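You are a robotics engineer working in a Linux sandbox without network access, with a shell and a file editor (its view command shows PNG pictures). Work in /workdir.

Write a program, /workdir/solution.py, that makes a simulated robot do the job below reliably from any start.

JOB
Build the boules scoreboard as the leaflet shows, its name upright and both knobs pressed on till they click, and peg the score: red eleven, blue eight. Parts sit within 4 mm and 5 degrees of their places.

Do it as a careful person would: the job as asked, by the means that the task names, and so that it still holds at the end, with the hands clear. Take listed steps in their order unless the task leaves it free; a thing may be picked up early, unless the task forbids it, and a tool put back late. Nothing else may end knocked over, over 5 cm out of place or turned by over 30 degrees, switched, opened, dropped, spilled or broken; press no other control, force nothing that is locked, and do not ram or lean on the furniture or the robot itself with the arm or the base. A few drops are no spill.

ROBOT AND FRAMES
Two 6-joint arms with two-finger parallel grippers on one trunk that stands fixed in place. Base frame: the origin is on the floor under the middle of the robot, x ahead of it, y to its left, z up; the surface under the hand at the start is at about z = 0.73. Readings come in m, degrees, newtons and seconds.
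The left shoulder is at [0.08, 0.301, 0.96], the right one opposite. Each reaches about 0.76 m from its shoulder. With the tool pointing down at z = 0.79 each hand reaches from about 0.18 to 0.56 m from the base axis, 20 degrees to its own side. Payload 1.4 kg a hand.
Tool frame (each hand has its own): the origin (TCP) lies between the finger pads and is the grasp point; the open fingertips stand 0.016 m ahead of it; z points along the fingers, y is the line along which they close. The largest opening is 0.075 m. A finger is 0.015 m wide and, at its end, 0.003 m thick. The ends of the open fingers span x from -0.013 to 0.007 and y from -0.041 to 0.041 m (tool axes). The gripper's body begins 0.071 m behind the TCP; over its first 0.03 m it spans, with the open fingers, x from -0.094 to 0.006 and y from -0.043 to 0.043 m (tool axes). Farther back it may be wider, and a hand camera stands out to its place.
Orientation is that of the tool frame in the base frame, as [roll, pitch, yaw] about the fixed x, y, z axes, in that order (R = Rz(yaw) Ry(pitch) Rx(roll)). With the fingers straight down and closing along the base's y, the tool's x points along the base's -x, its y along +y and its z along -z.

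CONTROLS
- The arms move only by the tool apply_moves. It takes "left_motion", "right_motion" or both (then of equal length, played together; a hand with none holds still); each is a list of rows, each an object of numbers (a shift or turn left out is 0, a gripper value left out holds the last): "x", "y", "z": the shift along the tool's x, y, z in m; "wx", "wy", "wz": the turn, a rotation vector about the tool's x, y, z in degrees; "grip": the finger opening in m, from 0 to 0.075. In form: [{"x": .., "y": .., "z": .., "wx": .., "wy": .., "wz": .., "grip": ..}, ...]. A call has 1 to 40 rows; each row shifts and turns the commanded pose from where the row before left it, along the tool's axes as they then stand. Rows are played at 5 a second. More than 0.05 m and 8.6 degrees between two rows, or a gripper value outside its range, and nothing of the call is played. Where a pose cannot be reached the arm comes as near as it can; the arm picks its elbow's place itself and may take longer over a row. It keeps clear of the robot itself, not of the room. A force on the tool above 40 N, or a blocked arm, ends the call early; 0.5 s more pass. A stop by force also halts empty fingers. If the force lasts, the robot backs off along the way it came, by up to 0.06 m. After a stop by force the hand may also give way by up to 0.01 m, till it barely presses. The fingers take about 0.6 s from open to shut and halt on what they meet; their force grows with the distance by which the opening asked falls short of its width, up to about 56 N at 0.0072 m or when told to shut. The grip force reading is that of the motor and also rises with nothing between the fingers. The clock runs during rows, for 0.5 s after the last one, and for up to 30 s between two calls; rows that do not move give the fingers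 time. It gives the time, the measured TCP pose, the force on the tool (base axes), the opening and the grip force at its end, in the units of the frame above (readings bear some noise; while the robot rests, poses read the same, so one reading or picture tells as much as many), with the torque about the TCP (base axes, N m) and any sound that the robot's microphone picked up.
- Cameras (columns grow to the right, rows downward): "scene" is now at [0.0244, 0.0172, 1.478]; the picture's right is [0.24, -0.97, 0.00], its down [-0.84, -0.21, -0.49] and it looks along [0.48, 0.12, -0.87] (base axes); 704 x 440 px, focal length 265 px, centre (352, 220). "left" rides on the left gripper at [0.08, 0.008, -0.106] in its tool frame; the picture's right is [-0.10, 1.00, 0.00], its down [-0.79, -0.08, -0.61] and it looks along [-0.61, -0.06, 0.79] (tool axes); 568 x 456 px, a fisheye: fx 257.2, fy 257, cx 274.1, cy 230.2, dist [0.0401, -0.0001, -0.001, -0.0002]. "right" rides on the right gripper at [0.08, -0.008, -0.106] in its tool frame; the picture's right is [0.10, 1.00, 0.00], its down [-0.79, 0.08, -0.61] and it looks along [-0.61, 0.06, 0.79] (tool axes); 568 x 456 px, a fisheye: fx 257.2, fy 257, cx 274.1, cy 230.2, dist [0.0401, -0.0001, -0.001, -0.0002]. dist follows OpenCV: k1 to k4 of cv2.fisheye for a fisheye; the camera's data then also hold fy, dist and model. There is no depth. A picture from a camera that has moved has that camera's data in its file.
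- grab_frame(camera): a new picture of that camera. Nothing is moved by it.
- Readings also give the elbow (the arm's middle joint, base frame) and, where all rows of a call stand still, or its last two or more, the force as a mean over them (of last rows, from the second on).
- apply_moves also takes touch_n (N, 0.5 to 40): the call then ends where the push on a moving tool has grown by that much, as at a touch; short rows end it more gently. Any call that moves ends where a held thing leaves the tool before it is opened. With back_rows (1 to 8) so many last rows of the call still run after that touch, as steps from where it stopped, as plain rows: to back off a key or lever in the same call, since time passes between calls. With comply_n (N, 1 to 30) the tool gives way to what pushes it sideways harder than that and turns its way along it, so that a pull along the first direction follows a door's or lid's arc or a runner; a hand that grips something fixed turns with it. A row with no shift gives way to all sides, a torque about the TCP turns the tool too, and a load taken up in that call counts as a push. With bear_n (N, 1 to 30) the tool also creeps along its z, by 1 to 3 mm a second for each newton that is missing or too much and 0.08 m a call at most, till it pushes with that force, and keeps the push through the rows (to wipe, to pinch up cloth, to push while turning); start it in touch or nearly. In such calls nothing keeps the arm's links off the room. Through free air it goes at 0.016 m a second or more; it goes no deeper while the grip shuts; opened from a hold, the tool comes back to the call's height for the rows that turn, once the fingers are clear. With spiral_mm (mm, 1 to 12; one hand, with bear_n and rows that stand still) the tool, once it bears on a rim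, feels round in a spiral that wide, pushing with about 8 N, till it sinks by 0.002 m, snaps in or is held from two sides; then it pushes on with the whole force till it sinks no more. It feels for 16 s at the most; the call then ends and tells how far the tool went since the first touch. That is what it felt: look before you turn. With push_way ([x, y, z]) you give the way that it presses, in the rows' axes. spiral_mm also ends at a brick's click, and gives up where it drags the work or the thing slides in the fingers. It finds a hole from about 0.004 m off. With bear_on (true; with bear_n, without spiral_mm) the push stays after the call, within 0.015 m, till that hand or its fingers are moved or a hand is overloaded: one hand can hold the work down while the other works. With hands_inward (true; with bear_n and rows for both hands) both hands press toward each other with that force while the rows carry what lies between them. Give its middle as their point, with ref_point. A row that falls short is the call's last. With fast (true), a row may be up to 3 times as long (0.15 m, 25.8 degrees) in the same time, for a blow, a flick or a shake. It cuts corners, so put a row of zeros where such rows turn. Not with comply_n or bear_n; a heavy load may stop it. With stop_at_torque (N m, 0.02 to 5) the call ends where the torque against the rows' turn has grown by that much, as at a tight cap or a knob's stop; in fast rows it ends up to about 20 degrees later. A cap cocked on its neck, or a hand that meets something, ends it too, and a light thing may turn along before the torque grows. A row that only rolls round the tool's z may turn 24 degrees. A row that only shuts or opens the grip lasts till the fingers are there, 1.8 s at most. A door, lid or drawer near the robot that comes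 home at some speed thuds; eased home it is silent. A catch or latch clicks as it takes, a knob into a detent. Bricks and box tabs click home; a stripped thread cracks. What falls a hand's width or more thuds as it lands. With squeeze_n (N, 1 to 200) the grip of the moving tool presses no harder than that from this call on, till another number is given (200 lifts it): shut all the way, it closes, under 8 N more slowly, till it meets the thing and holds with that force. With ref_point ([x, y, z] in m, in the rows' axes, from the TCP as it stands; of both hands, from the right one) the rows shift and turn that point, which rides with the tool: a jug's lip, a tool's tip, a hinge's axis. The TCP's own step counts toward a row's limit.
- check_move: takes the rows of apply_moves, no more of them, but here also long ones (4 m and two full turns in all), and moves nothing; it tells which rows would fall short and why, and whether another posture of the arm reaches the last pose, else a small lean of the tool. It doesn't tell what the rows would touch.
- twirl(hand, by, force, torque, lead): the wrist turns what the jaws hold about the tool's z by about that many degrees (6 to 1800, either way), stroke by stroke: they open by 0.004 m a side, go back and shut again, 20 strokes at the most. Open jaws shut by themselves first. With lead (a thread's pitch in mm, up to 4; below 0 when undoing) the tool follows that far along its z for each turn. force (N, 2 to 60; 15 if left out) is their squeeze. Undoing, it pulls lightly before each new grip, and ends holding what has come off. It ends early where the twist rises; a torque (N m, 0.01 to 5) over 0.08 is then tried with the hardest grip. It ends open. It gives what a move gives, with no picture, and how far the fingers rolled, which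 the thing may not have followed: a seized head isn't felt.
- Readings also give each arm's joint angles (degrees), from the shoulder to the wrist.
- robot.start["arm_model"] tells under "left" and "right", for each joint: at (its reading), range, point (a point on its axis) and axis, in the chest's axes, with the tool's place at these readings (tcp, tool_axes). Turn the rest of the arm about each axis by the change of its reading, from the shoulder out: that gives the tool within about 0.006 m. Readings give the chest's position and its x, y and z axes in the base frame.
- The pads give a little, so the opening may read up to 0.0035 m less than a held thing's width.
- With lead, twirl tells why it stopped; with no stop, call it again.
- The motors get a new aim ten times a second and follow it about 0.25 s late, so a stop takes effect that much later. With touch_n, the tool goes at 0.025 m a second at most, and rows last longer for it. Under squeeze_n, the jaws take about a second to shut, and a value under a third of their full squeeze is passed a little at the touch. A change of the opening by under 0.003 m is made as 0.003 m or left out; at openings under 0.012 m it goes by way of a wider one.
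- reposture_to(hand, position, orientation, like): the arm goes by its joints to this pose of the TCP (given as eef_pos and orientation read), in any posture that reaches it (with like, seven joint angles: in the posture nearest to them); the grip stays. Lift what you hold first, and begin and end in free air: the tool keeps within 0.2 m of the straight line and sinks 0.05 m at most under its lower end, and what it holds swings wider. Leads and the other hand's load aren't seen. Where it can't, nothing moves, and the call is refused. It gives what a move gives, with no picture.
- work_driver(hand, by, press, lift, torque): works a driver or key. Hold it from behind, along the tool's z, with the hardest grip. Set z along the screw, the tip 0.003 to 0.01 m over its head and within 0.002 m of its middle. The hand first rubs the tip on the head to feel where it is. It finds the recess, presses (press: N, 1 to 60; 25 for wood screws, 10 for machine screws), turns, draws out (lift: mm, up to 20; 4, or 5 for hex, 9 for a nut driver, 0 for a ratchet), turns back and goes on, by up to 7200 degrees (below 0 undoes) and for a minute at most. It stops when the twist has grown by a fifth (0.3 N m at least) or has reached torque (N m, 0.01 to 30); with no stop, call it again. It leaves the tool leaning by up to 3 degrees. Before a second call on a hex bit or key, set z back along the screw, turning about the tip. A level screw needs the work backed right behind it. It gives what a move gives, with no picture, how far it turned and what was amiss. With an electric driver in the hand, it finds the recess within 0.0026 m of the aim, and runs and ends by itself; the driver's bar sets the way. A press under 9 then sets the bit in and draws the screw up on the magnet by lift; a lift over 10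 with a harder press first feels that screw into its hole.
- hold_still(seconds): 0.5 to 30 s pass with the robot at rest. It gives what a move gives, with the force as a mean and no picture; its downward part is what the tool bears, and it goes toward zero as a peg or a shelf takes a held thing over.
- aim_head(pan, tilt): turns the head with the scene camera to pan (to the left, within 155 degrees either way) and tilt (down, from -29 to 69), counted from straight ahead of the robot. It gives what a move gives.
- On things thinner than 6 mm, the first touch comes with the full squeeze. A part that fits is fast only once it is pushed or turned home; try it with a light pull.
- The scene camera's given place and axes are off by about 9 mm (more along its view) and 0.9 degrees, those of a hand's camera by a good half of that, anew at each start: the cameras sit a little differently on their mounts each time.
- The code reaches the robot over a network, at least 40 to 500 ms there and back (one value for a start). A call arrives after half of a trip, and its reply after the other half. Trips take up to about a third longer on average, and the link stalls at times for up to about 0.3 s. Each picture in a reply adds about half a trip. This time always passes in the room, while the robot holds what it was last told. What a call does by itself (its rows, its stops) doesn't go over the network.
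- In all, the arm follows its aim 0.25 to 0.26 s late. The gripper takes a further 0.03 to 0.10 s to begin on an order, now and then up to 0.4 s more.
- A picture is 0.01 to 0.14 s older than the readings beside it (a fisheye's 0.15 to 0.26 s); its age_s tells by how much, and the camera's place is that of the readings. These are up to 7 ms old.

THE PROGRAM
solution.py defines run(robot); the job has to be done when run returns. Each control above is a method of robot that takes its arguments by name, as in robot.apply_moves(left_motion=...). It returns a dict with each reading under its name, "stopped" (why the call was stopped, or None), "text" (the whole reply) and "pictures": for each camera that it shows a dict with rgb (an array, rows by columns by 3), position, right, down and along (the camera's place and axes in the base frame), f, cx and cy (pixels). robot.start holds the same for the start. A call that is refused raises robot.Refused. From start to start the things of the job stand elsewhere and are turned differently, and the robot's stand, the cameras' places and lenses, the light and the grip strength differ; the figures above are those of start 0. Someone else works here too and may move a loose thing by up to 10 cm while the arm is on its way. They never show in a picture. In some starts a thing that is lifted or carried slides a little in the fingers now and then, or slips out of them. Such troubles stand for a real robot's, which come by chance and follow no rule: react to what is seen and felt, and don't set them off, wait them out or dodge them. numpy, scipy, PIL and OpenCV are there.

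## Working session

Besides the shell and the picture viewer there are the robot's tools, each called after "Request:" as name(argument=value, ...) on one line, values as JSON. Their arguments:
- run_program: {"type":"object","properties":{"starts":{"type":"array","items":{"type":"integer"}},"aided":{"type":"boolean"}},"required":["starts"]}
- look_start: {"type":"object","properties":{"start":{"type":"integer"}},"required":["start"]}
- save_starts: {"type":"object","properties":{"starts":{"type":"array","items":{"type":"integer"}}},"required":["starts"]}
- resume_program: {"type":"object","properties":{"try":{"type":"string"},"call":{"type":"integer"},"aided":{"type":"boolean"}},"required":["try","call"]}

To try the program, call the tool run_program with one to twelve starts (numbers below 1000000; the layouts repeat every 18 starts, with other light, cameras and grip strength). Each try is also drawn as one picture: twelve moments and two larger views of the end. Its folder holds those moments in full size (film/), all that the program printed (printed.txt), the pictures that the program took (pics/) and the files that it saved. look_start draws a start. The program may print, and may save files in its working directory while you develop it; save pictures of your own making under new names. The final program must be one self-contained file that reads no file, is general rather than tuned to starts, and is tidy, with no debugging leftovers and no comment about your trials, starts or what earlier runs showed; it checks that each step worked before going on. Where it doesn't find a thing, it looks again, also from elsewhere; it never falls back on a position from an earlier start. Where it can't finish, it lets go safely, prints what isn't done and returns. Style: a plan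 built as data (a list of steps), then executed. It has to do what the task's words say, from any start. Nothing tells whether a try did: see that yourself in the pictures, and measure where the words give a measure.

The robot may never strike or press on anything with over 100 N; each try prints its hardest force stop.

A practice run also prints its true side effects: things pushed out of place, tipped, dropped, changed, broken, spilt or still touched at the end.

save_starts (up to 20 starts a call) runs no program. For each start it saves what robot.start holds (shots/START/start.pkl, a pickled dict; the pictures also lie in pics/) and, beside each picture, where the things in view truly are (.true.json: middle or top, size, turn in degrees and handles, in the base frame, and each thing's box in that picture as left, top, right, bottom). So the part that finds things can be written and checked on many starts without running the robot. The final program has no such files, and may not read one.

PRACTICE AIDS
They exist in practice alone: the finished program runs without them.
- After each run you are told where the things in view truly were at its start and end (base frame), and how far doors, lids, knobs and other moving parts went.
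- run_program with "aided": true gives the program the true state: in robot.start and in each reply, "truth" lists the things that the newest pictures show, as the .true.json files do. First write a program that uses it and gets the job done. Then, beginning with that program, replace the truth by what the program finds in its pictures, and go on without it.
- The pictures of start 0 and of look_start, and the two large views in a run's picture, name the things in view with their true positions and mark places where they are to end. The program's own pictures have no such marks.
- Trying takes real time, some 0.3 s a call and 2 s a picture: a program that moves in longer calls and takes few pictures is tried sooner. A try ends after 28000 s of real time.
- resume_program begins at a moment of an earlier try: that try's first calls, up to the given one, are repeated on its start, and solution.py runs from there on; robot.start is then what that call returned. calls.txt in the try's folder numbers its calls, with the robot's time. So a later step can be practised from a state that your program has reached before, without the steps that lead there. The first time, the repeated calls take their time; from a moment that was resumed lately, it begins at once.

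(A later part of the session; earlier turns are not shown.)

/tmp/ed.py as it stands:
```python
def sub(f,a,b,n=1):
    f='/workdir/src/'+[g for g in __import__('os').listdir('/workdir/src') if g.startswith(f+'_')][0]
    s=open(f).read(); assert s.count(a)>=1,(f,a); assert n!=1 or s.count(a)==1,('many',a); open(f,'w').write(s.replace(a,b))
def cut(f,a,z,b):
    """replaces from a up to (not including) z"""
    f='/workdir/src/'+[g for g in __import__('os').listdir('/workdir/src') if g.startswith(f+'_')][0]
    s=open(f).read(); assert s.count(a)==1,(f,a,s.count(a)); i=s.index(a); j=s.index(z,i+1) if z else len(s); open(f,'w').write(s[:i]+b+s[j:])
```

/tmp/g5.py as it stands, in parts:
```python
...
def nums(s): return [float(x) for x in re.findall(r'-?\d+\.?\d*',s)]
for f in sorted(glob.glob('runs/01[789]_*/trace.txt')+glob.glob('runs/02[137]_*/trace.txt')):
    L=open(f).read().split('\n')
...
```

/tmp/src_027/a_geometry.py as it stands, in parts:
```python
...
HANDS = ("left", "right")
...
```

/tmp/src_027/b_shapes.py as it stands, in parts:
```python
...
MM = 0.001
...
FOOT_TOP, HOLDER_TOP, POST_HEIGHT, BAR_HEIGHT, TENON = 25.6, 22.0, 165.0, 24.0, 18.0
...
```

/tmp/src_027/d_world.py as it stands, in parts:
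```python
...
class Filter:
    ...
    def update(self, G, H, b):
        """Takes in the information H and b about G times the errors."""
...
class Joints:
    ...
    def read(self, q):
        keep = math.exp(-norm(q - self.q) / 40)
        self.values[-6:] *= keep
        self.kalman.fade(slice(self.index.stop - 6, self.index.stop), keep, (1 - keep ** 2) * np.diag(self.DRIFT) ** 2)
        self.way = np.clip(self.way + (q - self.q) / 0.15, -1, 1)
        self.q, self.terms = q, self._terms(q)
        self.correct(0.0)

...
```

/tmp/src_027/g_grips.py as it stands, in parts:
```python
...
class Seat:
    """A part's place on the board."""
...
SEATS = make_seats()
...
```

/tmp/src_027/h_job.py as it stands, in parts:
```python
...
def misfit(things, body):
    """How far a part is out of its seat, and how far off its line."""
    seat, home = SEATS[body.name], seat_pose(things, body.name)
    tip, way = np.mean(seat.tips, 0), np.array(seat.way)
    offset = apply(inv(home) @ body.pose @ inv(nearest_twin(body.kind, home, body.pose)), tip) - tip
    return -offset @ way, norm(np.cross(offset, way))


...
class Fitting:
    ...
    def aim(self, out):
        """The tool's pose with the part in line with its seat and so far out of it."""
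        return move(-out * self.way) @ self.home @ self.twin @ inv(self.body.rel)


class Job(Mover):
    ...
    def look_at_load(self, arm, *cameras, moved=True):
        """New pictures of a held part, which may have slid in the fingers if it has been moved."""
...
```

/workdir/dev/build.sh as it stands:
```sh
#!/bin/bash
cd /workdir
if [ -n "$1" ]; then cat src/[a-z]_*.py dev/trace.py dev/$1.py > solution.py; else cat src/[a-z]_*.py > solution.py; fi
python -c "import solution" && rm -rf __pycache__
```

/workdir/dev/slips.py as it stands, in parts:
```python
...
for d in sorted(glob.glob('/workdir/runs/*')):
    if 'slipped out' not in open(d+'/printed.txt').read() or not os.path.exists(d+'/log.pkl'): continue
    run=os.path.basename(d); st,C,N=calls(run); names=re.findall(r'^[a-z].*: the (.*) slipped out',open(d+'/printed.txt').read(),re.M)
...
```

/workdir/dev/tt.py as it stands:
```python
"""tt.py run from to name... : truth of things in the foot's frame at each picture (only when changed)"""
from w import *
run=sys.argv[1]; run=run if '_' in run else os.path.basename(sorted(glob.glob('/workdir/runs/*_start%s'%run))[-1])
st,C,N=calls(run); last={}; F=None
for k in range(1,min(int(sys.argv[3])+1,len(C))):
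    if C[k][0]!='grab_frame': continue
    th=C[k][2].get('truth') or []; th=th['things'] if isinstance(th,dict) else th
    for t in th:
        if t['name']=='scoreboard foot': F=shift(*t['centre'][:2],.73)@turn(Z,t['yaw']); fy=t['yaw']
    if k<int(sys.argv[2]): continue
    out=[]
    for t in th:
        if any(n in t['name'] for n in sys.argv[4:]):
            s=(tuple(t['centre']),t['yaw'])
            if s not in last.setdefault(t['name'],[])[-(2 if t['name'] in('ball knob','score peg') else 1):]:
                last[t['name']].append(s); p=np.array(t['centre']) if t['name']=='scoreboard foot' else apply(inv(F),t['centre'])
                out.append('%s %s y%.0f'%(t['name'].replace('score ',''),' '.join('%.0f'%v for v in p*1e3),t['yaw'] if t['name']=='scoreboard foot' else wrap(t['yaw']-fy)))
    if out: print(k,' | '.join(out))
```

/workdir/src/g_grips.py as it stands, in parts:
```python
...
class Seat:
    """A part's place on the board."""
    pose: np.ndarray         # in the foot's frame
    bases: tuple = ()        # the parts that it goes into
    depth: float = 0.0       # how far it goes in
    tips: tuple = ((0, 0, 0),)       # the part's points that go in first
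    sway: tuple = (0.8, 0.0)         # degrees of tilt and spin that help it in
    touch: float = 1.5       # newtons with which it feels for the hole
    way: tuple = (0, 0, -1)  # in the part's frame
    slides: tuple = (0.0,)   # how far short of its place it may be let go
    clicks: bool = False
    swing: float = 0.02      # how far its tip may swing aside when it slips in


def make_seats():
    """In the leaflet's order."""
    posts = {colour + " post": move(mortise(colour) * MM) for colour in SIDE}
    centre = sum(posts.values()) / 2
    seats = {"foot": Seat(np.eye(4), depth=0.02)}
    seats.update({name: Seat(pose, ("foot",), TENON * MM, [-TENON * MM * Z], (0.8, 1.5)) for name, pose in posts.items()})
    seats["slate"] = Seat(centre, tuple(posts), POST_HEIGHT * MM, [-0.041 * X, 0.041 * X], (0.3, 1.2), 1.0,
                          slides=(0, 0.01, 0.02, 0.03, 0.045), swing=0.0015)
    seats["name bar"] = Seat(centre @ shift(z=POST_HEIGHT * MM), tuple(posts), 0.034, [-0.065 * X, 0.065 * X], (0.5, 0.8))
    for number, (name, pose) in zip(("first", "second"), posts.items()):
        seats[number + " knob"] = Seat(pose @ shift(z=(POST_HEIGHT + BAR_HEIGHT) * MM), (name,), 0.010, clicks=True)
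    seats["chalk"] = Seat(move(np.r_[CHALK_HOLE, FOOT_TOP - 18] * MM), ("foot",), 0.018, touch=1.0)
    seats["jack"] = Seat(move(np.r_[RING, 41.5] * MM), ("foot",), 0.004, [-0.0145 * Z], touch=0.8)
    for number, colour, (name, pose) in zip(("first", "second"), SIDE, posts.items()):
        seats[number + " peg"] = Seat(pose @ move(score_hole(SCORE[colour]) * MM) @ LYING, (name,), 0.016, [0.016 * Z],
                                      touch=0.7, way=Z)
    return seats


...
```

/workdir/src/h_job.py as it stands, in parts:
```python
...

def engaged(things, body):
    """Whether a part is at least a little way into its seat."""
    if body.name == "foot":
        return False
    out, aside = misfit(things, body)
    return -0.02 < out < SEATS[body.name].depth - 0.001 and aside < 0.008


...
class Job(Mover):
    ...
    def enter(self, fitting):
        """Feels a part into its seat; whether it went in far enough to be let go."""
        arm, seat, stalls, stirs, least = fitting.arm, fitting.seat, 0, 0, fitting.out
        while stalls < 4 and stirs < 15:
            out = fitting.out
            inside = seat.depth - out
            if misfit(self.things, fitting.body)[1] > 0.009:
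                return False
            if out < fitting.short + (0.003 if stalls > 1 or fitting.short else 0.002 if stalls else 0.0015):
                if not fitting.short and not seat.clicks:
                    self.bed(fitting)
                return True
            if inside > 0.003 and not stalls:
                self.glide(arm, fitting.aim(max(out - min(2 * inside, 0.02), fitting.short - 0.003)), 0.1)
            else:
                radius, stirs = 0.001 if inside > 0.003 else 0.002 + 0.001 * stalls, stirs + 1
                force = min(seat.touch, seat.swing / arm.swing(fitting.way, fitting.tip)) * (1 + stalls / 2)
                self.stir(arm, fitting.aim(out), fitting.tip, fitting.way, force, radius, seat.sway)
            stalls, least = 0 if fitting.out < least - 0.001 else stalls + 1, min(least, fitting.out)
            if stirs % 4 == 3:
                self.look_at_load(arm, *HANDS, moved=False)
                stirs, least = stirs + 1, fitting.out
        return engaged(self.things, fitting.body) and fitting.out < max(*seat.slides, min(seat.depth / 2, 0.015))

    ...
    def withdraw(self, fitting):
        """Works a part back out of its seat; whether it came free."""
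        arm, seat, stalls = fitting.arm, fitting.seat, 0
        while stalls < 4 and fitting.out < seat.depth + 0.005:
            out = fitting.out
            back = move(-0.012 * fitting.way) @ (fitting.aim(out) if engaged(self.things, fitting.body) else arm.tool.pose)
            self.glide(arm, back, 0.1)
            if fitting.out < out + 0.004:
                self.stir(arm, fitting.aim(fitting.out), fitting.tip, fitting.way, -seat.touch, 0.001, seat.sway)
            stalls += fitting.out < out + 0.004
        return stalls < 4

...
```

```bash
cd /workdir; grep "REPLY\|put \|look" runs/027_start152/trace.txt | tail -22 | cut -c1-230; cat src/a_geometry.py | sed -n '/^class Chain/,$p'
```

```text
 156  330  988      ! put NoWay('the robot is in its own way')
 158  339  993  look left foot 0 rpos 28! bpos 56 nbar 81 leaf 56 fpeg 60 speg 60 
 158  339  999     put left 
 159  339 1007       REPLY None ["left hand would fall short: row 2 (row 2: the arm can't take that pose from this posture; short by 0.037 m and 4.0 degrees; another posture of the arm reaches the last pose)"]
 159  339 1007      ! put NoWay('the robot is in its own way')
 161  347 1012  look left foot 0 rpos 27 bpos 59 nbar 76 leaf 59 fpeg 66 speg 63 
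 161  347 1018     put left 
 162  347 1029       REPLY None ["left hand would fall short: row 1, 2 (row 1: the arm can't take that pose from this posture; short by 0.011 m and 1.0 degrees; another posture of the arm reaches the last pose)"]
 162  347 1029      ! put NoWay('the robot is in its own way')
 164  355 1034  look left foot 0 rpos 29 bpos 59 nbar 75 leaf 59 fpeg 67 speg 58 
 164  355 1039     put left 
 165  355 1047       REPLY None ["left hand would fall short: row 1, 2 (row 1: the arm can't take that pose from this posture; short by 0.012 m and 1.0 degrees; another posture of the arm reaches the last pose)"]
 165  355 1047      ! put NoWay('the robot is in its own way')
 165  355 1051    put left 
 166  355 1058      REPLY None ["left hand would fall short: row 1, 2 (row 1: the arm can't take that pose from this posture; short by 0.011 m and 1.0 degrees; another posture of the arm reaches the last pose)"]
 166  355 1058     ! put NoWay('the robot is in its own way')
 166  355 1065    put left 
 167  355 1075      REPLY None ["left hand would fall short: row 1, 2 (row 1: the arm can't take that pose from this posture; short by 0.012 m and 1.0 degrees; another posture of the arm reaches the last pose)"]
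 167  355 1075     ! put NoWay('the robot is in its own way')
 167  355 1084    put left 
 168  355 1093      REPLY None ["left hand would fall short: row 1, 2 (row 1: the arm can't take that pose from this posture; short by 0.012 m and 1.0 degrees; another posture of the arm reaches the last pose)"]
 168  355 1093     ! put NoWay('the robot is in its own way')
class Chain:
    """An arm's joints in closed form: a yaw, three pitches, a side bend and a roll."""
    JOINTS = [0, 1, 3, 4, 5, 6]
    LEVEL = np.array([0.0, 0.0, 90.0, 0.0, 90.0, 0.0])
    AHEAD = frame([-Z, Y, X])

    def __init__(self, start, hand):
        model = start["arm_model"][hand]
        self.low, self.high = np.array(model["range"])[self.JOINTS].T
        chest = frame(start["chest axes"], start["chest position"])
        T, points = chest, []
        for joint, level in zip(self.JOINTS, self.LEVEL):
            point = np.array(model["point"][joint])
            points.append(apply(T, point))
            T = T @ move(point) @ turn(unit(model["axis"][joint]), level - model["at"][joint]) @ move(-point)
        wrist = np.array([points[4][0], points[0][1], points[5][2]])
        self.side = math.copysign(1, model["axis"][0][2])
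        self.base = np.array([points[0][0], points[0][1], points[1][2]])
        self.stub = points[1][0] - points[0][0]
        self.upper = points[2][2] - points[1][2]
        self.fore = norm(points[3] - points[2])
        self.crook = math.degrees(math.asin((points[3][2] - points[2][2]) / self.fore))
        self.neck = wrist[0] - points[3][0]
        self.tool = self.AHEAD[:3, :3].T @ (apply(T, model["tcp"]) - wrist)

    def links(self, q):
        """Frames at the shoulder, elbow, forearm's end and wrist, and the tool's pose."""
        q = np.moveaxis(np.asarray(q, float) - self.LEVEL, -1, 0)
        shoulder = move(self.base) @ turn(Z, self.side * q[0]) @ shift(self.stub) @ turn(Y, q[1])
        elbow = shoulder @ shift(z=self.upper) @ turn(Y, q[2] - self.crook)
        end = elbow @ shift(self.fore) @ turn(Y, q[3] + self.crook)
        wrist = end @ shift(self.neck) @ turn(Z, -self.side * q[4])
        return shoulder, elbow, end, wrist, wrist @ turn(X, self.side * q[5]) @ self.AHEAD @ move(self.tool)

    def pose(self, q):
        return self.links(q)[-1]

    def jacobian(self, q):
        """The tool's shift and turn (radians) for one degree at each joint."""
        shoulder, elbow, end, wrist, tool = self.links(q)
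        axes = np.array([self.side * Z, shoulder[:3, 1], elbow[:3, 1], end[:3, 1],
                         -self.side * wrist[:3, 2], self.side * wrist[:3, 0]])
        points = np.array([self.base] + [T[:3, 3] for T in (shoulder, elbow, end, wrist, wrist)])
        return np.radians(np.vstack([np.cross(axes, tool[:3, 3] - points).T, axes.T]))

    def angles(self, T):
        """Joint angles for poses of the tool; the elbow is far out of its range where the arm is too short."""
        wrist = apply(T, -self.tool) - self.base
        yaw = heading(wrist)
        M = turn(Z, -yaw) @ T @ inv(self.AHEAD)
        pitch = np.arctan2(-M[..., 2, 0], M[..., 0, 0])
        bend = np.degrees(np.arcsin(np.clip(M[..., 1, 0], -1, 1)))
        roll = np.degrees(np.arctan2(-M[..., 1, 2], M[..., 1, 1]))
        out = np.hypot(wrist[..., 0], wrist[..., 1]) - self.stub - self.neck * np.cos(pitch)
        up = wrist[..., 2] + self.neck * np.sin(pitch)
        c = (out ** 2 + up ** 2 - self.upper ** 2 - self.fore ** 2) / (2 * self.upper * self.fore)
        fold = np.arccos(np.clip(c, -1, 1))
        shoulder = np.degrees(np.arctan2(out, up) - np.arctan2(self.fore * np.sin(fold), self.upper + self.fore * np.cos(fold)))
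        elbow = np.degrees(fold) + self.crook
        return np.stack([self.side * yaw, shoulder, np.where(c < 1, elbow, -300 * c),
                         wrap(np.degrees(pitch) - shoulder - elbow + 90), 90 - self.side * bend, self.side * roll], -1)

    def slack(self, q):
        """Degrees to the nearest joint limit; a stretched elbow and a hard side bend count as limits."""
        low = np.maximum(self.low, [-110, -60, self.crook + 12, -90, 18, -180])
        high = np.minimum(self.high, [110, 110, 180, 90, 162, 180])
        return np.minimum(q - low, high - q).min(-1)

    def can_follow(self, path):
        """Whether a path of joint angles keeps within the joints' ranges, and has no jumps."""
        within = (path > self.low - 1) & (path < self.high + 1) & (path[:, 2:3] > self.crook + 3)
        return within.all() and (np.abs(np.diff(path, axis=0)) < 20).all()
```

```bash
cd /workdir; python - <<'E'
exec(open('/tmp/ed.py').read())
sub('g','''    swing: float = 0.02      # how far its tip may swing aside when it slips in
''','''    swing: float = 0.02      # how far its tip may swing aside when it slips in
    stride: float = 0.02     # how far it is pushed at a time
''')
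sub('g','''    seats.update({name: Seat(pose, ("foot",), TENON * MM, [-TENON * MM * Z], (0.8, 1.5)) for name, pose in posts.items()})
''','''    for name, pose in posts.items():
        seats[name] = Seat(pose, ("foot",), TENON * MM, [-TENON * MM * Z], (0.8, 1.5), stride=0.006)
''')
sub('h','''def engaged(things, body):
    """Whether a part is at least a little way into its seat."""
    if body.name == "foot":
        return False
    out, aside = misfit(things, body)
    return -0.02 < out < SEATS[body.name].depth - 0.001 and aside < 0.008
''','''def sunk(things, body):
    """Whether a post is so deep that it can only be in its mortise, though it may have shifted or tilted the foot."""
    out, aside = misfit(things, body)
    return "post" in body.name and -0.02 < out < TENON * MM - 0.005 and aside < 0.025


def engaged(things, body):
    """Whether a part is at least a little way into its seat."""
    if body.name == "foot":
        return False
    out, aside = misfit(things, body)
    return sunk(things, body) or -0.02 < out < SEATS[body.name].depth - 0.001 and aside < 0.008
''')
sub('h','''fitting.aim(max(out - min(2 * inside, 0.02), fitting.short - 0.003))''','''fitting.aim(max(out - min(2 * inside, seat.stride), fitting.short - 0.003))''')
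sub('h','''        """Works a part back out of its seat; whether it came free."""
        arm, seat, stalls = fitting.arm, fitting.seat, 0
''','''        """Works a part back out of its seat; whether it came free. A sunk post stays, since the foot would come along."""
        arm, seat, stalls = fitting.arm, fitting.seat, 0
        if sunk(self.things, fitting.body):
            self.look_at_load(arm, *HANDS, moved=False)
            if sunk(self.things, fitting.body):
                return False
''')
E
sed -i "s/'runs\/02\[137\]_\*/'runs\/02[1378]_*/" /tmp/g5.py; python /tmp/g5.py slate | head -12;  python /tmp/g5.py chalk | head -12; cat runs/027_start158/trace.txt | grep -n "take \|put \|! place\|site\|insert \|lose\|search.*True" | sed -n '14,50p' | cut -c1-150
```

```text
018_46 s162 g155 g136 g115 g93 g74 g56 g40 g22 L[74/86 z-0 r0] L[80/66 z51 r1] L L L L[61/87 z53 r1] L[66/87 z41 r1] g34 s25 g7 G!6(0.7°) s6 s6 L[61/86 z0 r1] s-0
018_58 s158 g143 g122 g101 g81 g63 g48 g33 G!28(0.2°) G!28(0.2°) s27 s26 L[68/85 z24 r0] s23 L[64/86 z5 r4] L[77/83 z6 r4] L[82/88 z23 r0]
018_60 s159 g150 g131 g114 g96 g82 g66 g52 G!39(0.2°) G!34(0.2°) G!34(0.2°) s31 L[64/87 z2 r5] L[84/88 z25 r1] L[83/73 z23 r2]
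019_79 s162 g154 g135 g119 g102 G!90(0.8°) G!82(1.1°) G!77(1.4°) G!71(1.2°) G!66(1.4°) G!58(1.3°) G!57(1.3°) G!55(1.2°) G!54(1.1°) s52 g47 L[74/61 z47 r1] L[75/77 z-0 r0] L[50/7
021_88 s163 s160 g151 g131 g109 g89 g67 g50 g33 g14 G!5(0.7°) G!5(0.7°) s5 L[70/77 z0 r1] s-1 L[70/80 z0 r0]
023_135 g155 g133 g112 g93 g74 g55 g37 g18 G!7(0.6°) G!6(0.9°) s8 s8 s7 L[85/82 z2 r2] L[83/82 z2 r3]
023_140 g147 g124 g102 g81 g59 g39 G!26(0.3°) g6 g2 g1 s-0 L[84/78 z-0 r1]
027_160 g154 g134 g115 g96 g76 g60 g44 g28 g11 L[80/82 z10 r0] L[69/87 z-0 r0] L[56/87 z9 r2] L L L L[69/79 z45 r2] L[75/85 z44 r0] g33 s28 g15 G!5(1.5°) G!5(1.4°) s8 s7 L[67/86 
[('bar', 66), ('chalk', 87), ('jack', 68), ('knob', 133), ('peg', 147), ('post', 143), ('slate', 81), (('bar', 'stall'), 2), (('chalk', 'W'), 19), (('chalk', 'stall'), 11), (('jack', 'W'), 4), (('knob', 'W'), 2), (('knob', 'stall'), 1), (('peg', 'stall'), 2), (('post', 'W'), 4), (('post', 'stall'), 16), (('slate', 'W'), 9), (('slate', 'stall'), 8)]
017_36 G!8(1.7°) s9 s9 s8 L[57 z9 r0] W
017_39 s14 G!14(1.8°) s14 s14 L[63/60 z14 r0] s14 W
017_50 s22 s21 s19 L[63 z21 r2] s16 s11 G!4(1.8°) G!4(1.6°) s4 L[51 z4 r2] s4 s4
018_53 g7 G!6(1.2°) s6 s7 s6 L[33/70 z6 r1]
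018_56 s13 G!13(1.8°) s13 s13 L[63/52 z16 r0] s16 W
018_56 s14 G!14(1.4°) s13 s13 L[67/50 z16 r3] W
021_96 G!9(1.8°) s11 s10 s9 L[51 z10 r0] W
021_96 s14 g9 G!8(2.0°) s11 s11 L[50/46 z11 r0] s10 W
021_96 s15 g9 G!7(1.5°) G!7(1.8°) s8 s8 L[48/74 z9 r1] s9
023_137 G!5(0.6°) G!6(0.6°) s6 s6 s5 L[73 z6 r0]
023_137 G!6(0.5°) s6 s6 s6 L[64 z6 r0]
[('bar', 66), ('chalk', 87), ('jack', 68), ('knob', 133), ('peg', 147), ('post', 143), ('slate', 81), (('bar', 'stall'), 2), (('chalk', 'W'), 19), (('chalk', 'stall'), 11), (('jack', 'W'), 4), (('knob', 'W'), 2), (('knob', 'stall'), 1), (('peg', 'stall'), 2), (('post', 'W'), 4), (('post', 'stall'), 16), (('slate', 'W'), 9), (('slate', 'stall'), 8)]
30:  51  110  572     put left 
42:  72  143  615     take second knob left grip [ 0.  1. 21.] z[ 0.  0. -1.]
53:  92  171  645     put left 
64: 107  191  672    take foot left grip [-69. -18.  24.] z[ 0.17  0.   -0.98]
77: 131  216  703    put left 
80: 133  219  706     ! put Trouble('stopped in row 5 (left hand): the held thing left the tool; the commanded pose is now the measured one')
82: 133  219  706   ! place Trouble('stopped in row 5 (left hand): the held thing left the tool; the commanded pose is now the measured one')
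83: 133  219  706  lose foot
88: 143  237  728   search foot True [607.51 260.63]
89: 143  237  728   lose foot tumbled=False
93: 151  250  746   search foot True [607.27 260.31]
96: 151  250  746    take foot left grip [-69. -18.  25.] z[ 0.  0. -1.]
108: 181  306  799    put left 
119: 196  324  828    take red post left grip [ 3. -8. 27.] z[-0.    0.94  0.34]
134: 222  356  868    put left 
144: 237  377  896    take name bar left grip [-3.  0. 20.] z[ 0.34  0.   -0.94]
157: 267  415  931    put left 
166: 282  434  954   lose red post tumbled=False
167: 282  434  954   ! place NoGrip('no grip takes the red post to its place')
172: 288  439  963   search red post True [555.38 563.92]
177: 288  439  970    take blue post left grip [-3. -8. 75.] z[0. 1. 0.]
190: 312  471 1002    put left 
199: 327  491 1030   lose red post tumbled=False
200: 327  491 1030   ! place NoGrip('no grip takes the red post to its place')
205: 333  497 1039   search red post True [555.47 564.53]
208: 333  497 1041    take red post left grip [ 3. -8. 43.] z[0.   0.97 0.26]
221: 361  535 1074    put left 
230: 376  558 1102    take red post left grip [ 3. -8. 75.] z[0. 1. 0.]
243: 400  584 1131    put left 
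252: 415  604 1154    take red post left grip [ 3. -7. 78.] z[ 0.    0.91 -0.42]
264: 439  631 1176    insert red post short 0 strength 14
284: 471  679 1242    take blue post left grip [-3. -7. 63.] z[ 0.    0.91 -0.42]
295: 491  713 1272    insert blue post short 0 strength 17
314: 525  767 1354    take slate left grip [ 10.   0. 155.] z[ 0.71  0.   -0.71]
326: 549  800 1384    insert slate short 0 strength 28
360: 618  908 1530    take name bar left grip [-5.  0. 18.] z[ 0.64  0.   -0.77]
372: 644  948 1556    insert name bar short 0 strength 33
```

```bash
cd /workdir; sed -n '117,145p' runs/027_start158/trace.txt | cut -c1-200; grep site runs/027_start158/trace.txt | head -3; cd dev; python tt.py 158 190 245 "red"
```

```text
 196  324  826  place red post
 196  324  826   bring red post False
 196  324  828    take red post left grip [ 3. -8. 27.] z[-0.    0.94  0.34]
 197  328  830     fingers 62.0 -> 61.9 force 0
 201  334  837     look left foot 54 rpos 82 bpos 82 nbar 78 leaf 83
 203  338  840     settle 2 miss [-0.8 -1.4  1. ] deg 0.17 trim [-0.1  0.2 -0.3 -0.  -0.   0. ]
 205  340  843     look left foot 56 rpos 81 bpos 81 nbar 80 leaf 81
 209  348  849     settle 4 miss [-0.8  0.4 -0.9] deg 0.30 trim [ 0.1 -0.2 -0.1  0.1  0.1  0.1]
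 211  349  850     glide miss [-1.2  1.   0.7] deg 0.2 
 213  350  851     glide miss [ 0.9 -0.9  0.9] deg 0.2 
 215  351  851     glide miss [1.8 0.6 0.9] deg 0.3 
 217  352  852     glide miss [1.1 0.7 0.9] deg 0.2 
 218  353  853     fingers 0.0 -> 45.4 force 56
 220  355  856     glide miss [-2.4 -1.5 -3. ] deg 0.4 
 222  356  859     look left foot 60 rpos 79 bpos 82 nbar 77 leaf 82 
 222  356  862    ! bring NoGrip('no grip takes the red post to its place')
 222  356  862   set_down left
 222  356  868    put left 
 226  366  881     look left rpos 78 bpos 72 nbar 90 leaf 93 
 228  370  886     settle 2 miss [-0.5 -1.6  0.7] deg 0.38 trim [-0.1  0.   0.1 -0.3 -0.  -0.2]
 230  372  888     glide miss [0.9 0.  0.6] deg 0.2 
 232  373  889     relax 
 232  373  889     release left
 233  374  890      fingers 61.4 -> 61.3 force 0
 235  376  892      glide miss [-1.   0.3 -3.2] deg 0.2 
 237  377  894     look left rpos 83 bpos 81 nbar 91 leaf 91
 237  377  894   bring name bar aside=True
 237  377  896    take name bar left grip [-3.  0. 20.] z[ 0.34  0.   -0.94]
 238  380  897     fingers 40.0 -> 40.3 force 0
  31   52  523  site [0.5  0.22] -59.99999999999999
  31   52  523  clear_site
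196 red post -299 162 9 y-14
222 red post -300 159 36 y-14
226 red post -271 222 39 y1
237 red post -267 225 9 y1
```

```bash
cd /workdir; for d in runs/01[6789]_* runs/02[137]_*; do s=$(grep -o "the [a-z ]* slipped out" $d/printed.txt | sed 's/^the //; s/ slipped out//' | sed 's/.*: the //' | paste -sd,); [ -n "$s" ] && echo "$(basename $d) $s :: $(tail -1 $d/printed.txt | cut -c1-50)"; done; cat dev/slips.py | head -30
```

```text
016_start19 second knob :: The board is built and the score is pegged.
016_start35 name bar :: The board is built and the score is pegged.
017_start36 first knob :: The board is built and the score is pegged.
017_start40 first knob,second knob :: The board is built and the score is pegged.
017_start42 second knob :: Not done: press the right knob on till it clicks; 
017_start43 slate :: The board is built and the score is pegged.
017_start45 second knob :: Not done: press the right knob on till it clicks; 
017_start47 name bar :: The board is built and the score is pegged.
018_start65 slate :: Not done: slide the slate between the posts; put t
019_start75 second knob :: The board is built and the score is pegged.
021_start112 slate :: Not done: slide the slate between the posts; put t
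021_start85 red post :: The board is built and the score is pegged.
021_start86 blue post :: Not done: stand the blue post on the right; slide 
021_start87 foot :: The board is built and the score is pegged.
021_start94 name bar,name bar :: Not done: put the name bar on, upright; press the 
021_start98 foot,foot,foot :: The board is built and the score is pegged.
023_start129 blue post,name bar :: The board is built and the score is pegged.
027_start155 name bar :: The board is built and the score is pegged.
027_start157 first knob :: The board is built and the score is pegged.
027_start158 foot :: The board is built and the score is pegged.
from w import *
import re
for d in sorted(glob.glob('/workdir/runs/*')):
    if 'slipped out' not in open(d+'/printed.txt').read() or not os.path.exists(d+'/log.pkl'): continue
    run=os.path.basename(d); st,C,N=calls(run); names=re.findall(r'^[a-z].*: the (.*) slipped out',open(d+'/printed.txt').read(),re.M)
    grip={}; i=0; gap={'left':1,'right':1}
    for k,c in enumerate(C):
        if not c or c[0] not in('apply_moves','hold_still') or 'refused' in c[2]: continue
        r=c[2]
        for h in ('left','right'):
            rows=c[1].get(h+'_motion')
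            if rows and rows[0].get('grip')==0: grip[h]=(r['clock'],np.array(r[h+'_eef_pos']),k)
            elif h in grip and gap[h]>0.003 and r[h+'_finger_gap']<0.003:
                t,p,k0=grip[h]; q=np.array(r[h+'_eef_pos'])
                print(run,k,names[i:i+1],'moves since grip',sum(x[0]=='apply_moves' for x in C[k0+1:k+1]),'dt %.1f'%(r['clock']-t),'dz %.0f dxy %.0f'%((q-p)[2]*1e3,norm((q-p)[:2])*1e3),str(r['stopped'])[:20],'of',len(rows or []),r.get('heard')); i+=1
            gap[h]=r[h+'_finger_gap']
```

```bash
cd /workdir; dev/build.sh x1; rm -rf /tmp/src_028; cp -r src /tmp/src_028
```

```text
(no output)
```

Request:
run_program(starts=[170,163,164,166,167,169,171,179,176,165,173,175], aided=true)

```text
start 170: the program ran to its end; ended at 1826 s after 905 calls; force stops 0; side effects: none; picture: runs/028_start170/film.png
truly, at the start (base frame, m): scoreboard foot middle [0.442, 0.182, 0.745], turned 75.0 degrees; red score post middle [0.389, 0.49, 0.739], turned -85.0 degrees; score peg middle [0.333, 0.03, 0.737], turned -92.0 degrees; blue score post middle [0.402, 0.397, 0.739], turned -91.0 degrees; score peg middle [0.205, -0.065, 0.737], turned -58.0 degrees; slate middle [0.547, -0.043, 0.816], turned -116.0 degrees; chalk stick middle [0.509, -0.121, 0.766], turned -116.0 degrees; jack ball middle [0.485, -0.17, 0.767], turned -116.0 degrees; name bar middle [0.272, 0.131, 0.742], turned -90.0 degrees; ball knob middle [0.214, 0.191, 0.747], turned 154.0 degrees; ball knob middle [0.372, -0.199, 0.747], turned 115.0 degrees; slate holder middle [0.523, -0.093, 0.743], turned -116.0 degrees; scoreboard leaflet middle [0.645, 0.26, 0.863], turned -92.0 degrees
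truly, at the end (base frame, m): scoreboard foot middle [0.442, 0.118, 0.745], turned -91.0 degrees; red score post middle [0.465, 0.18, 0.846], turned -91.0 degrees; score peg middle [0.454, 0.173, 0.876], turned -93.0 degrees; blue score post middle [0.464, 0.056, 0.846], turned -91.0 degrees; score peg middle [0.453, 0.062, 0.855], turned -83.0 degrees; slate middle [0.464, 0.119, 0.836], turned -91.0 degrees; chalk stick middle [0.416, 0.093, 0.767], turned -102.0 degrees; jack ball middle [0.416, 0.143, 0.771], turned -81.0 degrees; name bar middle [0.464, 0.118, 0.933], turned 89.0 degrees; ball knob middle [0.463, 0.053, 0.962], turned 156.0 degrees; ball knob middle [0.465, 0.183, 0.962], turned 144.0 degrees
The board is built and the score is pegged.

start 163: the program ran to its end; ended at 2115 s after 1102 calls; force stops 0; side effects: none; picture: runs/028_start163/film.png
truly, at the start (base frame, m): scoreboard foot middle [0.491, 0.198, 0.745], turned 176.0 degrees; red score post middle [0.492, 0.458, 0.739], turned -90.0 degrees; score peg middle [0.33, -0.094, 0.737], turned -55.0 degrees; blue score post middle [0.426, 0.358, 0.739], turned -97.0 degrees; score peg middle [0.403, -0.03, 0.737], turned -103.0 degrees; slate middle [0.489, 0.002, 0.816], turned -71.0 degrees; chalk stick middle [0.517, -0.08, 0.766], turned -71.0 degrees; jack ball middle [0.534, -0.131, 0.767], turned -71.0 degrees; name bar middle [0.316, 0.121, 0.742], turned 101.0 degrees; ball knob middle [0.446, 0.099, 0.747], turned 117.0 degrees; ball knob middle [0.463, -0.2, 0.747], turned 147.0 degrees; slate holder middle [0.506, -0.05, 0.743], turned -71.0 degrees
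truly, at the end (base frame, m): scoreboard foot middle [0.542, 0.233, 0.782], turned -131.0 degrees; red score post middle [0.659, 0.215, 0.753], turned -131.0 degrees; score peg middle [0.33, -0.094, 0.737], turned -55.0 degrees; blue score post middle [0.578, 0.121, 0.753], turned -131.0 degrees; score peg middle [0.707, 0.315, 0.737], turned 17.0 degrees; slate middle [0.61, 0.174, 0.753], turned 50.0 degrees; chalk stick middle [0.544, 0.2, 0.806], turned 139.0 degrees; jack ball middle [0.653, 0.113, 0.766], turned -170.0 degrees; name bar middle [0.684, 0.112, 0.746], turned -131.0 degrees; ball knob middle [0.664, 0.043, 0.744], turned -41.0 degrees; ball knob middle [0.748, 0.142, 0.745], turned -130.0 degrees
lay the foot ready: something stops the fingers before the foot
peg red 11: the first peg isn't home
peg red 11: something stops the fingers before the first peg
peg red 11: something stops the fingers before the first peg
peg red 11: the first peg isn't home
peg red 11: no grip takes the first peg to its place
peg red 11: no grip takes the first peg to its place
peg red 11: no grip takes the first peg to its place
peg red 11: no grip takes the first peg to its place
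while letting go: stopped in row 39 (right hand): the arm was blocked (hand on something outside); the commanded pose is now the measured one
Not done: peg red 11; peg blue 8; look the board over

start 164: the program ran to its end; ended at 707 s after 354 calls; force stops 0; side effects: none; picture: runs/028_start164/film.png
truly, at the start (base frame, m): scoreboard foot middle [0.412, 0.149, 0.745], turned -94.0 degrees; red score post middle [0.504, 0.474, 0.739], turned -101.0 degrees; score peg middle [0.328, -0.08, 0.737], turned -84.0 degrees; blue score post middle [0.36, 0.351, 0.739], turned -110.0 degrees; score peg middle [0.393, -0.162, 0.737], turned -110.0 degrees; slate middle [0.489, -0.061, 0.816], turned -88.0 degrees; chalk stick middle [0.492, -0.148, 0.766], turned -88.0 degrees; jack ball middle [0.493, -0.202, 0.767], turned -88.0 degrees; name bar middle [0.282, 0.174, 0.742], turned 108.0 degrees; ball knob middle [0.532, 0.06, 0.747], turned -18.0 degrees; ball knob middle [0.421, -0.028, 0.747], turned -78.0 degrees; slate holder middle [0.491, -0.116, 0.743], turned -88.0 degrees; scoreboard leaflet middle [0.715, 0.088, 0.863], turned -94.0 degrees
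truly, at the end (base frame, m): scoreboard foot middle [0.462, 0.213, 0.745], turned -139.0 degrees; red score post middle [0.523, 0.237, 0.846], turned -139.0 degrees; score peg middle [0.328, -0.08, 0.737], turned -84.0 degrees; blue score post middle [0.43, 0.156, 0.846], turned -139.0 degrees; score peg middle [0.393, -0.162, 0.737], turned -110.0 degrees; slate middle [0.489, -0.061, 0.816], turned -88.0 degrees; chalk stick middle [0.492, -0.148, 0.766], turned -88.0 degrees; jack ball middle [0.493, -0.202, 0.767], turned -88.0 degrees; name bar middle [0.332, 0.167, 0.742], turned 108.0 degrees; ball knob middle [0.532, 0.06, 0.747], turned -18.0 degrees; ball knob middle [0.421, -0.028, 0.747], turned -78.0 degrees
make room for the board: stopped in row 7 (left hand): the held thing left the tool; the commanded pose is now the measured one
slide the slate between the posts: the name bar slipped out
make room for the board: no grip moves the name bar
make room for the board: no grip moves the name bar
make room for the board: no grip moves the name bar
make room for the board: no grip moves the name bar
make room for the board: no grip moves the name bar
make room for the board: no grip moves the name bar
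make room for the board: no grip moves the name bar
make room for the board: no grip moves the name bar
Not done: know where all parts are; slide the slate between the posts; put the name bar on, upright; press the left knob on till it clicks; press the right knob on till it clicks; stand the chalk in its hole; lay the jack on its ring; peg red 11; peg blue 8; look the board over

start 166: the program ran to its end; ended at 1705 s after 992 calls; force stops 0; side effects: none; picture: runs/028_start166/film.png
truly, at the start (base frame, m): scoreboard foot middle [0.422, 0.125, 0.745], turned -103.0 degrees; red score post middle [0.483, 0.415, 0.739], turned -116.0 degrees; score peg middle [0.354, -0.039, 0.737], turned -106.0 degrees; blue score post middle [0.438, 0.293, 0.739], turned -86.0 degrees; score peg middle [0.242, -0.122, 0.737], turned -69.0 degrees; slate middle [0.495, -0.077, 0.816], turned -87.0 degrees; chalk stick middle [0.5, -0.164, 0.766], turned -87.0 degrees; jack ball middle [0.503, -0.217, 0.767], turned -87.0 degrees; name bar middle [0.242, 0.002, 0.742], turned 49.0 degrees; ball knob middle [0.365, -0.235, 0.747], turned 69.0 degrees; ball knob middle [0.206, -0.192, 0.747], turned 73.0 degrees; slate holder middle [0.498, -0.132, 0.743], turned -87.0 degrees; scoreboard leaflet middle [0.671, 0.075, 0.863], turned -87.0 degrees
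truly, at the end (base frame, m): scoreboard foot middle [0.412, 0.241, 0.745], turned -60.0 degrees; red score post middle [0.4, 0.306, 0.846], turned -60.0 degrees; score peg middle [0.394, 0.295, 0.876], turned -63.0 degrees; blue score post middle [0.462, 0.198, 0.846], turned -60.0 degrees; score peg middle [0.45, 0.199, 0.856], turned -56.0 degrees; slate middle [0.432, 0.25, 0.836], turned -60.0 degrees; chalk stick middle [0.402, 0.206, 0.767], turned -45.0 degrees; jack ball middle [0.377, 0.249, 0.771], turned -56.0 degrees; name bar middle [0.431, 0.252, 0.933], turned 121.0 degrees; ball knob middle [0.398, 0.308, 0.962], turned 145.0 degrees; ball knob middle [0.464, 0.195, 0.962], turned 116.0 degrees
The board is built and the score is pegged.

start 167: the program ran to its end; ended at 1602 s after 914 calls; force stops 0; side effects: none; picture: runs/028_start167/film.png
truly, at the start (base frame, m): scoreboard foot middle [0.416, 0.458, 0.745], turned -42.0 degrees; red score post middle [0.125, 0.656, 0.739], turned -71.0 degrees; score peg middle [0.41, 0.17, 0.737], turned -16.0 degrees; blue score post middle [0.201, 0.553, 0.739], turned -54.0 degrees; score peg middle [0.418, 0.098, 0.737], turned -10.0 degrees; slate middle [0.559, 0.304, 0.816], turned -45.0 degrees; chalk stick middle [0.62, 0.242, 0.766], turned -45.0 degrees; jack ball middle [0.658, 0.204, 0.767], turned -45.0 degrees; name bar middle [0.348, 0.295, 0.742], turned -66.0 degrees; ball knob middle [0.456, 0.226, 0.747], turned 141.0 degrees; ball knob middle [0.656, 0.482, 0.747], turned -155.0 degrees; scoreboard leaflet middle [0.458, 0.701, 0.863], turned -46.0 degrees; slate holder middle [0.598, 0.265, 0.743], turned -45.0 degrees
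truly, at the end (base frame, m): scoreboard foot middle [0.329, 0.459, 0.745], turned -129.0 degrees; red score post middle [0.385, 0.493, 0.846], turned -129.0 degrees; score peg middle [0.304, 0.409, 0.856], turned -129.0 degrees; blue score post middle [0.308, 0.397, 0.846], turned -129.0 degrees; score peg middle [0.371, 0.495, 0.876], turned -125.0 degrees; slate middle [0.347, 0.446, 0.836], turned 51.0 degrees; chalk stick middle [0.293, 0.456, 0.767], turned -84.0 degrees; jack ball middle [0.325, 0.494, 0.771], turned 19.0 degrees; name bar middle [0.346, 0.445, 0.933], turned 51.0 degrees; ball knob middle [0.387, 0.496, 0.962], turned -167.0 degrees; ball knob middle [0.306, 0.394, 0.962], turned -167.0 degrees
The board is built and the score is pegged.

start 169: the program ran to its end; ended at 1803 s after 976 calls; force stops 0; side effects: none; picture: runs/028_start169/film.png
truly, at the start (base frame, m): scoreboard foot middle [0.534, 0.159, 0.745], turned -64.0 degrees; red score post middle [0.455, 0.409, 0.739], turned -88.0 degrees; score peg middle [0.448, -0.032, 0.737], turned -99.0 degrees; blue score post middle [0.535, 0.328, 0.739], turned -86.0 degrees; score peg middle [0.439, -0.075, 0.737], turned -70.0 degrees; slate middle [0.672, -0.098, 0.816], turned -114.0 degrees; chalk stick middle [0.637, -0.177, 0.766], turned -114.0 degrees; jack ball middle [0.615, -0.227, 0.767], turned -114.0 degrees; name bar middle [0.368, 0.112, 0.742], turned -78.0 degrees; ball knob middle [0.432, -0.209, 0.747], turned -107.0 degrees; ball knob middle [0.481, -0.201, 0.747], turned -7.0 degrees
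truly, at the end (base frame, m): scoreboard foot middle [0.44, 0.139, 0.745], turned -110.0 degrees; red score post middle [0.482, 0.189, 0.846], turned -110.0 degrees; score peg middle [0.47, 0.186, 0.877], turned -107.0 degrees; blue score post middle [0.44, 0.073, 0.846], turned -110.0 degrees; score peg middle [0.432, 0.083, 0.855], turned -101.0 degrees; slate middle [0.461, 0.131, 0.836], turned -110.0 degrees; chalk stick middle [0.406, 0.124, 0.767], turned -110.0 degrees; jack ball middle [0.424, 0.171, 0.771], turned -125.0 degrees; name bar middle [0.461, 0.132, 0.933], turned -110.0 degrees; ball knob middle [0.483, 0.192, 0.962], turned -52.0 degrees; ball knob middle [0.439, 0.07, 0.962], turned 50.0 degrees
The board is built and the score is pegged.

start 171: the program ran to its end; ended at 1625 s after 904 calls; force stops 0; side effects: none; picture: runs/028_start171/film.png
truly, at the start (base frame, m): scoreboard foot middle [0.382, 0.001, 0.745], turned -91.0 degrees; red score post middle [0.387, 0.334, 0.739], turned -95.0 degrees; score peg middle [0.261, -0.171, 0.737], turned -89.0 degrees; blue score post middle [0.334, 0.249, 0.739], turned -86.0 degrees; score peg middle [0.255, -0.212, 0.737], turned -88.0 degrees; slate middle [0.547, -0.216, 0.816], turned -119.0 degrees; chalk stick middle [0.505, -0.292, 0.766], turned -119.0 degrees; jack ball middle [0.479, -0.339, 0.767], turned -119.0 degrees; name bar middle [0.43, 0.18, 0.742], turned 174.0 degrees; ball knob middle [0.239, -0.119, 0.747], turned -152.0 degrees; ball knob middle [0.32, -0.188, 0.747], turned 132.0 degrees; slate holder middle [0.52, -0.264, 0.743], turned -119.0 degrees
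truly, at the end (base frame, m): scoreboard foot middle [0.403, -0.021, 0.745], turned -140.0 degrees; red score post middle [0.464, 0.003, 0.846], turned -140.0 degrees; score peg middle [0.452, 0.006, 0.877], turned -139.0 degrees; blue score post middle [0.37, -0.077, 0.846], turned -140.0 degrees; score peg middle [0.369, -0.065, 0.855], turned -140.0 degrees; slate middle [0.417, -0.038, 0.836], turned -139.0 degrees; chalk stick middle [0.366, -0.017, 0.767], turned -155.0 degrees; jack ball middle [0.405, 0.015, 0.771], turned 33.0 degrees; name bar middle [0.418, -0.037, 0.933], turned -139.0 degrees; ball knob middle [0.368, -0.079, 0.962], turned -82.0 degrees; ball knob middle [0.467, 0.005, 0.962], turned 131.0 degrees
lay the foot ready: something stops the fingers before the foot
The board is built and the score is pegged.

start 179: the program ran to its end; ended at 1793 s after 1046 calls; force stops 0; side effects: none; picture: runs/028_start179/film.png
truly, at the start (base frame, m): scoreboard foot middle [0.494, 0.115, 0.745], turned 101.0 degrees; red score post middle [0.402, 0.391, 0.739], turned -71.0 degrees; score peg middle [0.323, -0.134, 0.737], turned -117.0 degrees; blue score post middle [0.414, 0.286, 0.739], turned -94.0 degrees; score peg middle [0.251, -0.202, 0.737], turned -118.0 degrees; slate middle [0.482, -0.173, 0.816], turned -99.0 degrees; chalk stick middle [0.468, -0.259, 0.766], turned -99.0 degrees; jack ball middle [0.459, -0.313, 0.767], turned -99.0 degrees; name bar middle [0.376, 0.008, 0.742], turned -83.0 degrees; ball knob middle [0.581, -0.154, 0.747], turned -10.0 degrees; ball knob middle [0.253, -0.035, 0.747], turned -105.0 degrees; slate holder middle [0.473, -0.228, 0.743], turned -99.0 degrees
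truly, at the end (base frame, m): scoreboard foot middle [0.413, 0.033, 0.745], turned -140.0 degrees; red score post middle [0.475, 0.055, 0.846], turned -140.0 degrees; score peg middle [0.379, -0.011, 0.856], turned -137.0 degrees; blue score post middle [0.38, -0.024, 0.846], turned -141.0 degrees; score peg middle [0.462, 0.06, 0.876], turned -140.0 degrees; slate middle [0.427, 0.015, 0.836], turned -140.0 degrees; chalk stick middle [0.378, 0.038, 0.767], turned -96.0 degrees; jack ball middle [0.416, 0.069, 0.771], turned -126.0 degrees; name bar middle [0.427, 0.016, 0.933], turned -140.0 degrees; ball knob middle [0.378, -0.026, 0.962], turned 17.0 degrees; ball knob middle [0.477, 0.057, 0.962], turned -29.0 degrees
lay the foot ready: stopped in row 17 (left hand): the held thing left the tool; the commanded pose is now the measured one
lay the foot ready: the foot slipped out
stand the red post on the left: stopped in row 6 (left hand): the held thing left the tool; the commanded pose is now the measured one
stand the red post on the left: the red post slipped out
press the left knob on till it clicks: no clear way
press the left knob on till it clicks: stopped in row 6 (left hand): the held thing left the tool; the commanded pose is now the measured one
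press the left knob on till it clicks: the first knob slipped out
The board is built and the score is pegged.

start 176: the program ran to its end; ended at 1656 s after 1021 calls; force stops 0; side effects: none; picture: runs/028_start176/film.png
truly, at the start (base frame, m): scoreboard foot middle [0.609, 0.259, 0.745], turned -72.0 degrees; red score post middle [0.491, 0.568, 0.739], turned -74.0 degrees; score peg middle [0.405, 0.008, 0.737], turned -118.0 degrees; blue score post middle [0.481, 0.448, 0.739], turned -86.0 degrees; score peg middle [0.386, -0.075, 0.737], turned -70.0 degrees; slate middle [0.497, 0.005, 0.816], turned -87.0 degrees; chalk stick middle [0.501, -0.082, 0.766], turned -87.0 degrees; jack ball middle [0.504, -0.135, 0.767], turned -87.0 degrees; name bar middle [0.414, 0.167, 0.742], turned -94.0 degrees; ball knob middle [0.36, 0.22, 0.747], turned 156.0 degrees; ball knob middle [0.489, 0.261, 0.747], turned -169.0 degrees
truly, at the end (base frame, m): scoreboard foot middle [0.52, 0.381, 0.745], turned -40.0 degrees; red score post middle [0.487, 0.438, 0.846], turned -40.0 degrees; score peg middle [0.569, 0.354, 0.855], turned -44.0 degrees; blue score post middle [0.582, 0.358, 0.846], turned -40.0 degrees; score peg middle [0.485, 0.426, 0.876], turned -43.0 degrees; slate middle [0.533, 0.399, 0.836], turned -41.0 degrees; chalk stick middle [0.522, 0.345, 0.767], turned -25.0 degrees; jack ball middle [0.484, 0.377, 0.771], turned -41.0 degrees; name bar middle [0.534, 0.399, 0.933], turned -40.0 degrees; ball knob middle [0.584, 0.357, 0.962], turned 176.0 degrees; ball knob middle [0.484, 0.44, 0.962], turned -149.0 degrees
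make room for the board: no grip moves the blue post
make room for the board: no grip moves the blue post
peg red 11: the first peg isn't home
The board is built and the score is pegged.

start 165: the program ran to its end; ended at 1675 s after 940 calls; force stops 0; side effects: none; picture: runs/028_start165/film.png
truly, at the start (base frame, m): scoreboard foot middle [0.574, 0.059, 0.745], turned 41.0 degrees; red score post middle [0.461, 0.385, 0.739], turned -86.0 degrees; score peg middle [0.516, -0.09, 0.737], turned -116.0 degrees; blue score post middle [0.523, 0.3, 0.739], turned -92.0 degrees; score peg middle [0.372, -0.087, 0.737], turned -54.0 degrees; slate middle [0.644, -0.141, 0.816], turned -60.0 degrees; chalk stick middle [0.687, -0.217, 0.766], turned -60.0 degrees; jack ball middle [0.713, -0.264, 0.767], turned -60.0 degrees; name bar middle [0.386, 0.153, 0.742], turned -113.0 degrees; ball knob middle [0.521, -0.309, 0.747], turned 171.0 degrees; ball knob middle [0.509, -0.202, 0.747], turned 39.0 degrees
truly, at the end (base frame, m): scoreboard foot middle [0.446, -0.004, 0.745], turned -61.0 degrees; red score post middle [0.436, 0.061, 0.846], turned -61.0 degrees; score peg middle [0.43, 0.05, 0.876], turned -70.0 degrees; blue score post middle [0.496, -0.048, 0.846], turned -61.0 degrees; score peg middle [0.483, -0.047, 0.855], turned -58.0 degrees; slate middle [0.467, 0.006, 0.836], turned -61.0 degrees; chalk stick middle [0.435, -0.038, 0.767], turned -46.0 degrees; jack ball middle [0.412, 0.006, 0.771], turned -17.0 degrees; name bar middle [0.466, 0.006, 0.933], turned -61.0 degrees; ball knob middle [0.435, 0.064, 0.962], turned -165.0 degrees; ball knob middle [0.497, -0.051, 0.962], turned 36.0 degrees
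The board is built and the score is pegged.

start 173: the program ran to its end; ended at 1662 s after 984 calls; force stops 0; side effects: none; picture: runs/028_start173/film.png
truly, at the start (base frame, m): scoreboard foot middle [0.537, 0.209, 0.745], turned -111.0 degrees; red score post middle [0.44, 0.488, 0.739], turned -99.0 degrees; score peg middle [0.357, 0.066, 0.737], turned -121.0 degrees; blue score post middle [0.444, 0.389, 0.739], turned -84.0 degrees; score peg middle [0.387, -0.111, 0.737], turned -61.0 degrees; slate middle [0.557, -0.043, 0.816], turned -101.0 degrees; chalk stick middle [0.539, -0.128, 0.766], turned -101.0 degrees; jack ball middle [0.528, -0.181, 0.767], turned -101.0 degrees; name bar middle [0.408, 0.067, 0.742], turned 91.0 degrees; ball knob middle [0.691, 0.012, 0.747], turned -165.0 degrees; ball knob middle [0.386, 0.216, 0.747], turned 154.0 degrees; slate holder middle [0.546, -0.097, 0.743], turned -101.0 degrees
truly, at the end (base frame, m): scoreboard foot middle [0.418, -0.031, 0.745], turned -101.0 degrees; red score post middle [0.451, 0.026, 0.846], turned -101.0 degrees; score peg middle [0.419, -0.088, 0.856], turned -96.0 degrees; blue score post middle [0.428, -0.096, 0.846], turned -101.0 degrees; score peg middle [0.439, 0.021, 0.876], turned -97.0 degrees; slate middle [0.439, -0.035, 0.836], turned -100.0 degrees; chalk stick middle [0.388, -0.051, 0.767], turned -115.0 degrees; jack ball middle [0.397, -0.002, 0.771], turned 34.0 degrees; name bar middle [0.44, -0.035, 0.933], turned 79.0 degrees; ball knob middle [0.428, -0.099, 0.962], turned -156.0 degrees; ball knob middle [0.452, 0.028, 0.962], turned 127.0 degrees
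peg blue 8: the second peg isn't home
The board is built and the score is pegged.

start 175: the program ran to its end; ended at 1507 s after 824 calls; force stops 0; side effects: none; picture: runs/028_start175/film.png
truly, at the start (base frame, m): scoreboard foot middle [0.563, 0.117, 0.745], turned -98.0 degrees; red score post middle [0.464, 0.451, 0.739], turned -71.0 degrees; score peg middle [0.426, -0.028, 0.737], turned -122.0 degrees; blue score post middle [0.539, 0.301, 0.739], turned -86.0 degrees; score peg middle [0.373, -0.056, 0.737], turned -108.0 degrees; slate middle [0.509, -0.095, 0.816], turned -74.0 degrees; chalk stick middle [0.532, -0.178, 0.766], turned -74.0 degrees; jack ball middle [0.547, -0.23, 0.767], turned -74.0 degrees; name bar middle [0.444, 0.116, 0.742], turned -97.0 degrees; ball knob middle [0.388, -0.218, 0.747], turned 127.0 degrees; ball knob middle [0.379, 0.048, 0.747], turned 87.0 degrees; slate holder middle [0.524, -0.148, 0.743], turned -74.0 degrees
truly, at the end (base frame, m): scoreboard foot middle [0.494, 0.123, 0.745], turned -70.0 degrees; red score post middle [0.493, 0.189, 0.846], turned -70.0 degrees; score peg middle [0.486, 0.178, 0.877], turned -74.0 degrees; blue score post middle [0.536, 0.072, 0.846], turned -70.0 degrees; score peg middle [0.524, 0.075, 0.856], turned -73.0 degrees; slate middle [0.514, 0.131, 0.836], turned -70.0 degrees; chalk stick middle [0.478, 0.091, 0.767], turned -40.0 degrees; jack ball middle [0.461, 0.137, 0.771], turned -54.0 degrees; name bar middle [0.515, 0.131, 0.933], turned -70.0 degrees; ball knob middle [0.492, 0.191, 0.962], turned -166.0 degrees; ball knob middle [0.537, 0.069, 0.962], turned 105.0 degrees
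The board is built and the score is pegged.
```

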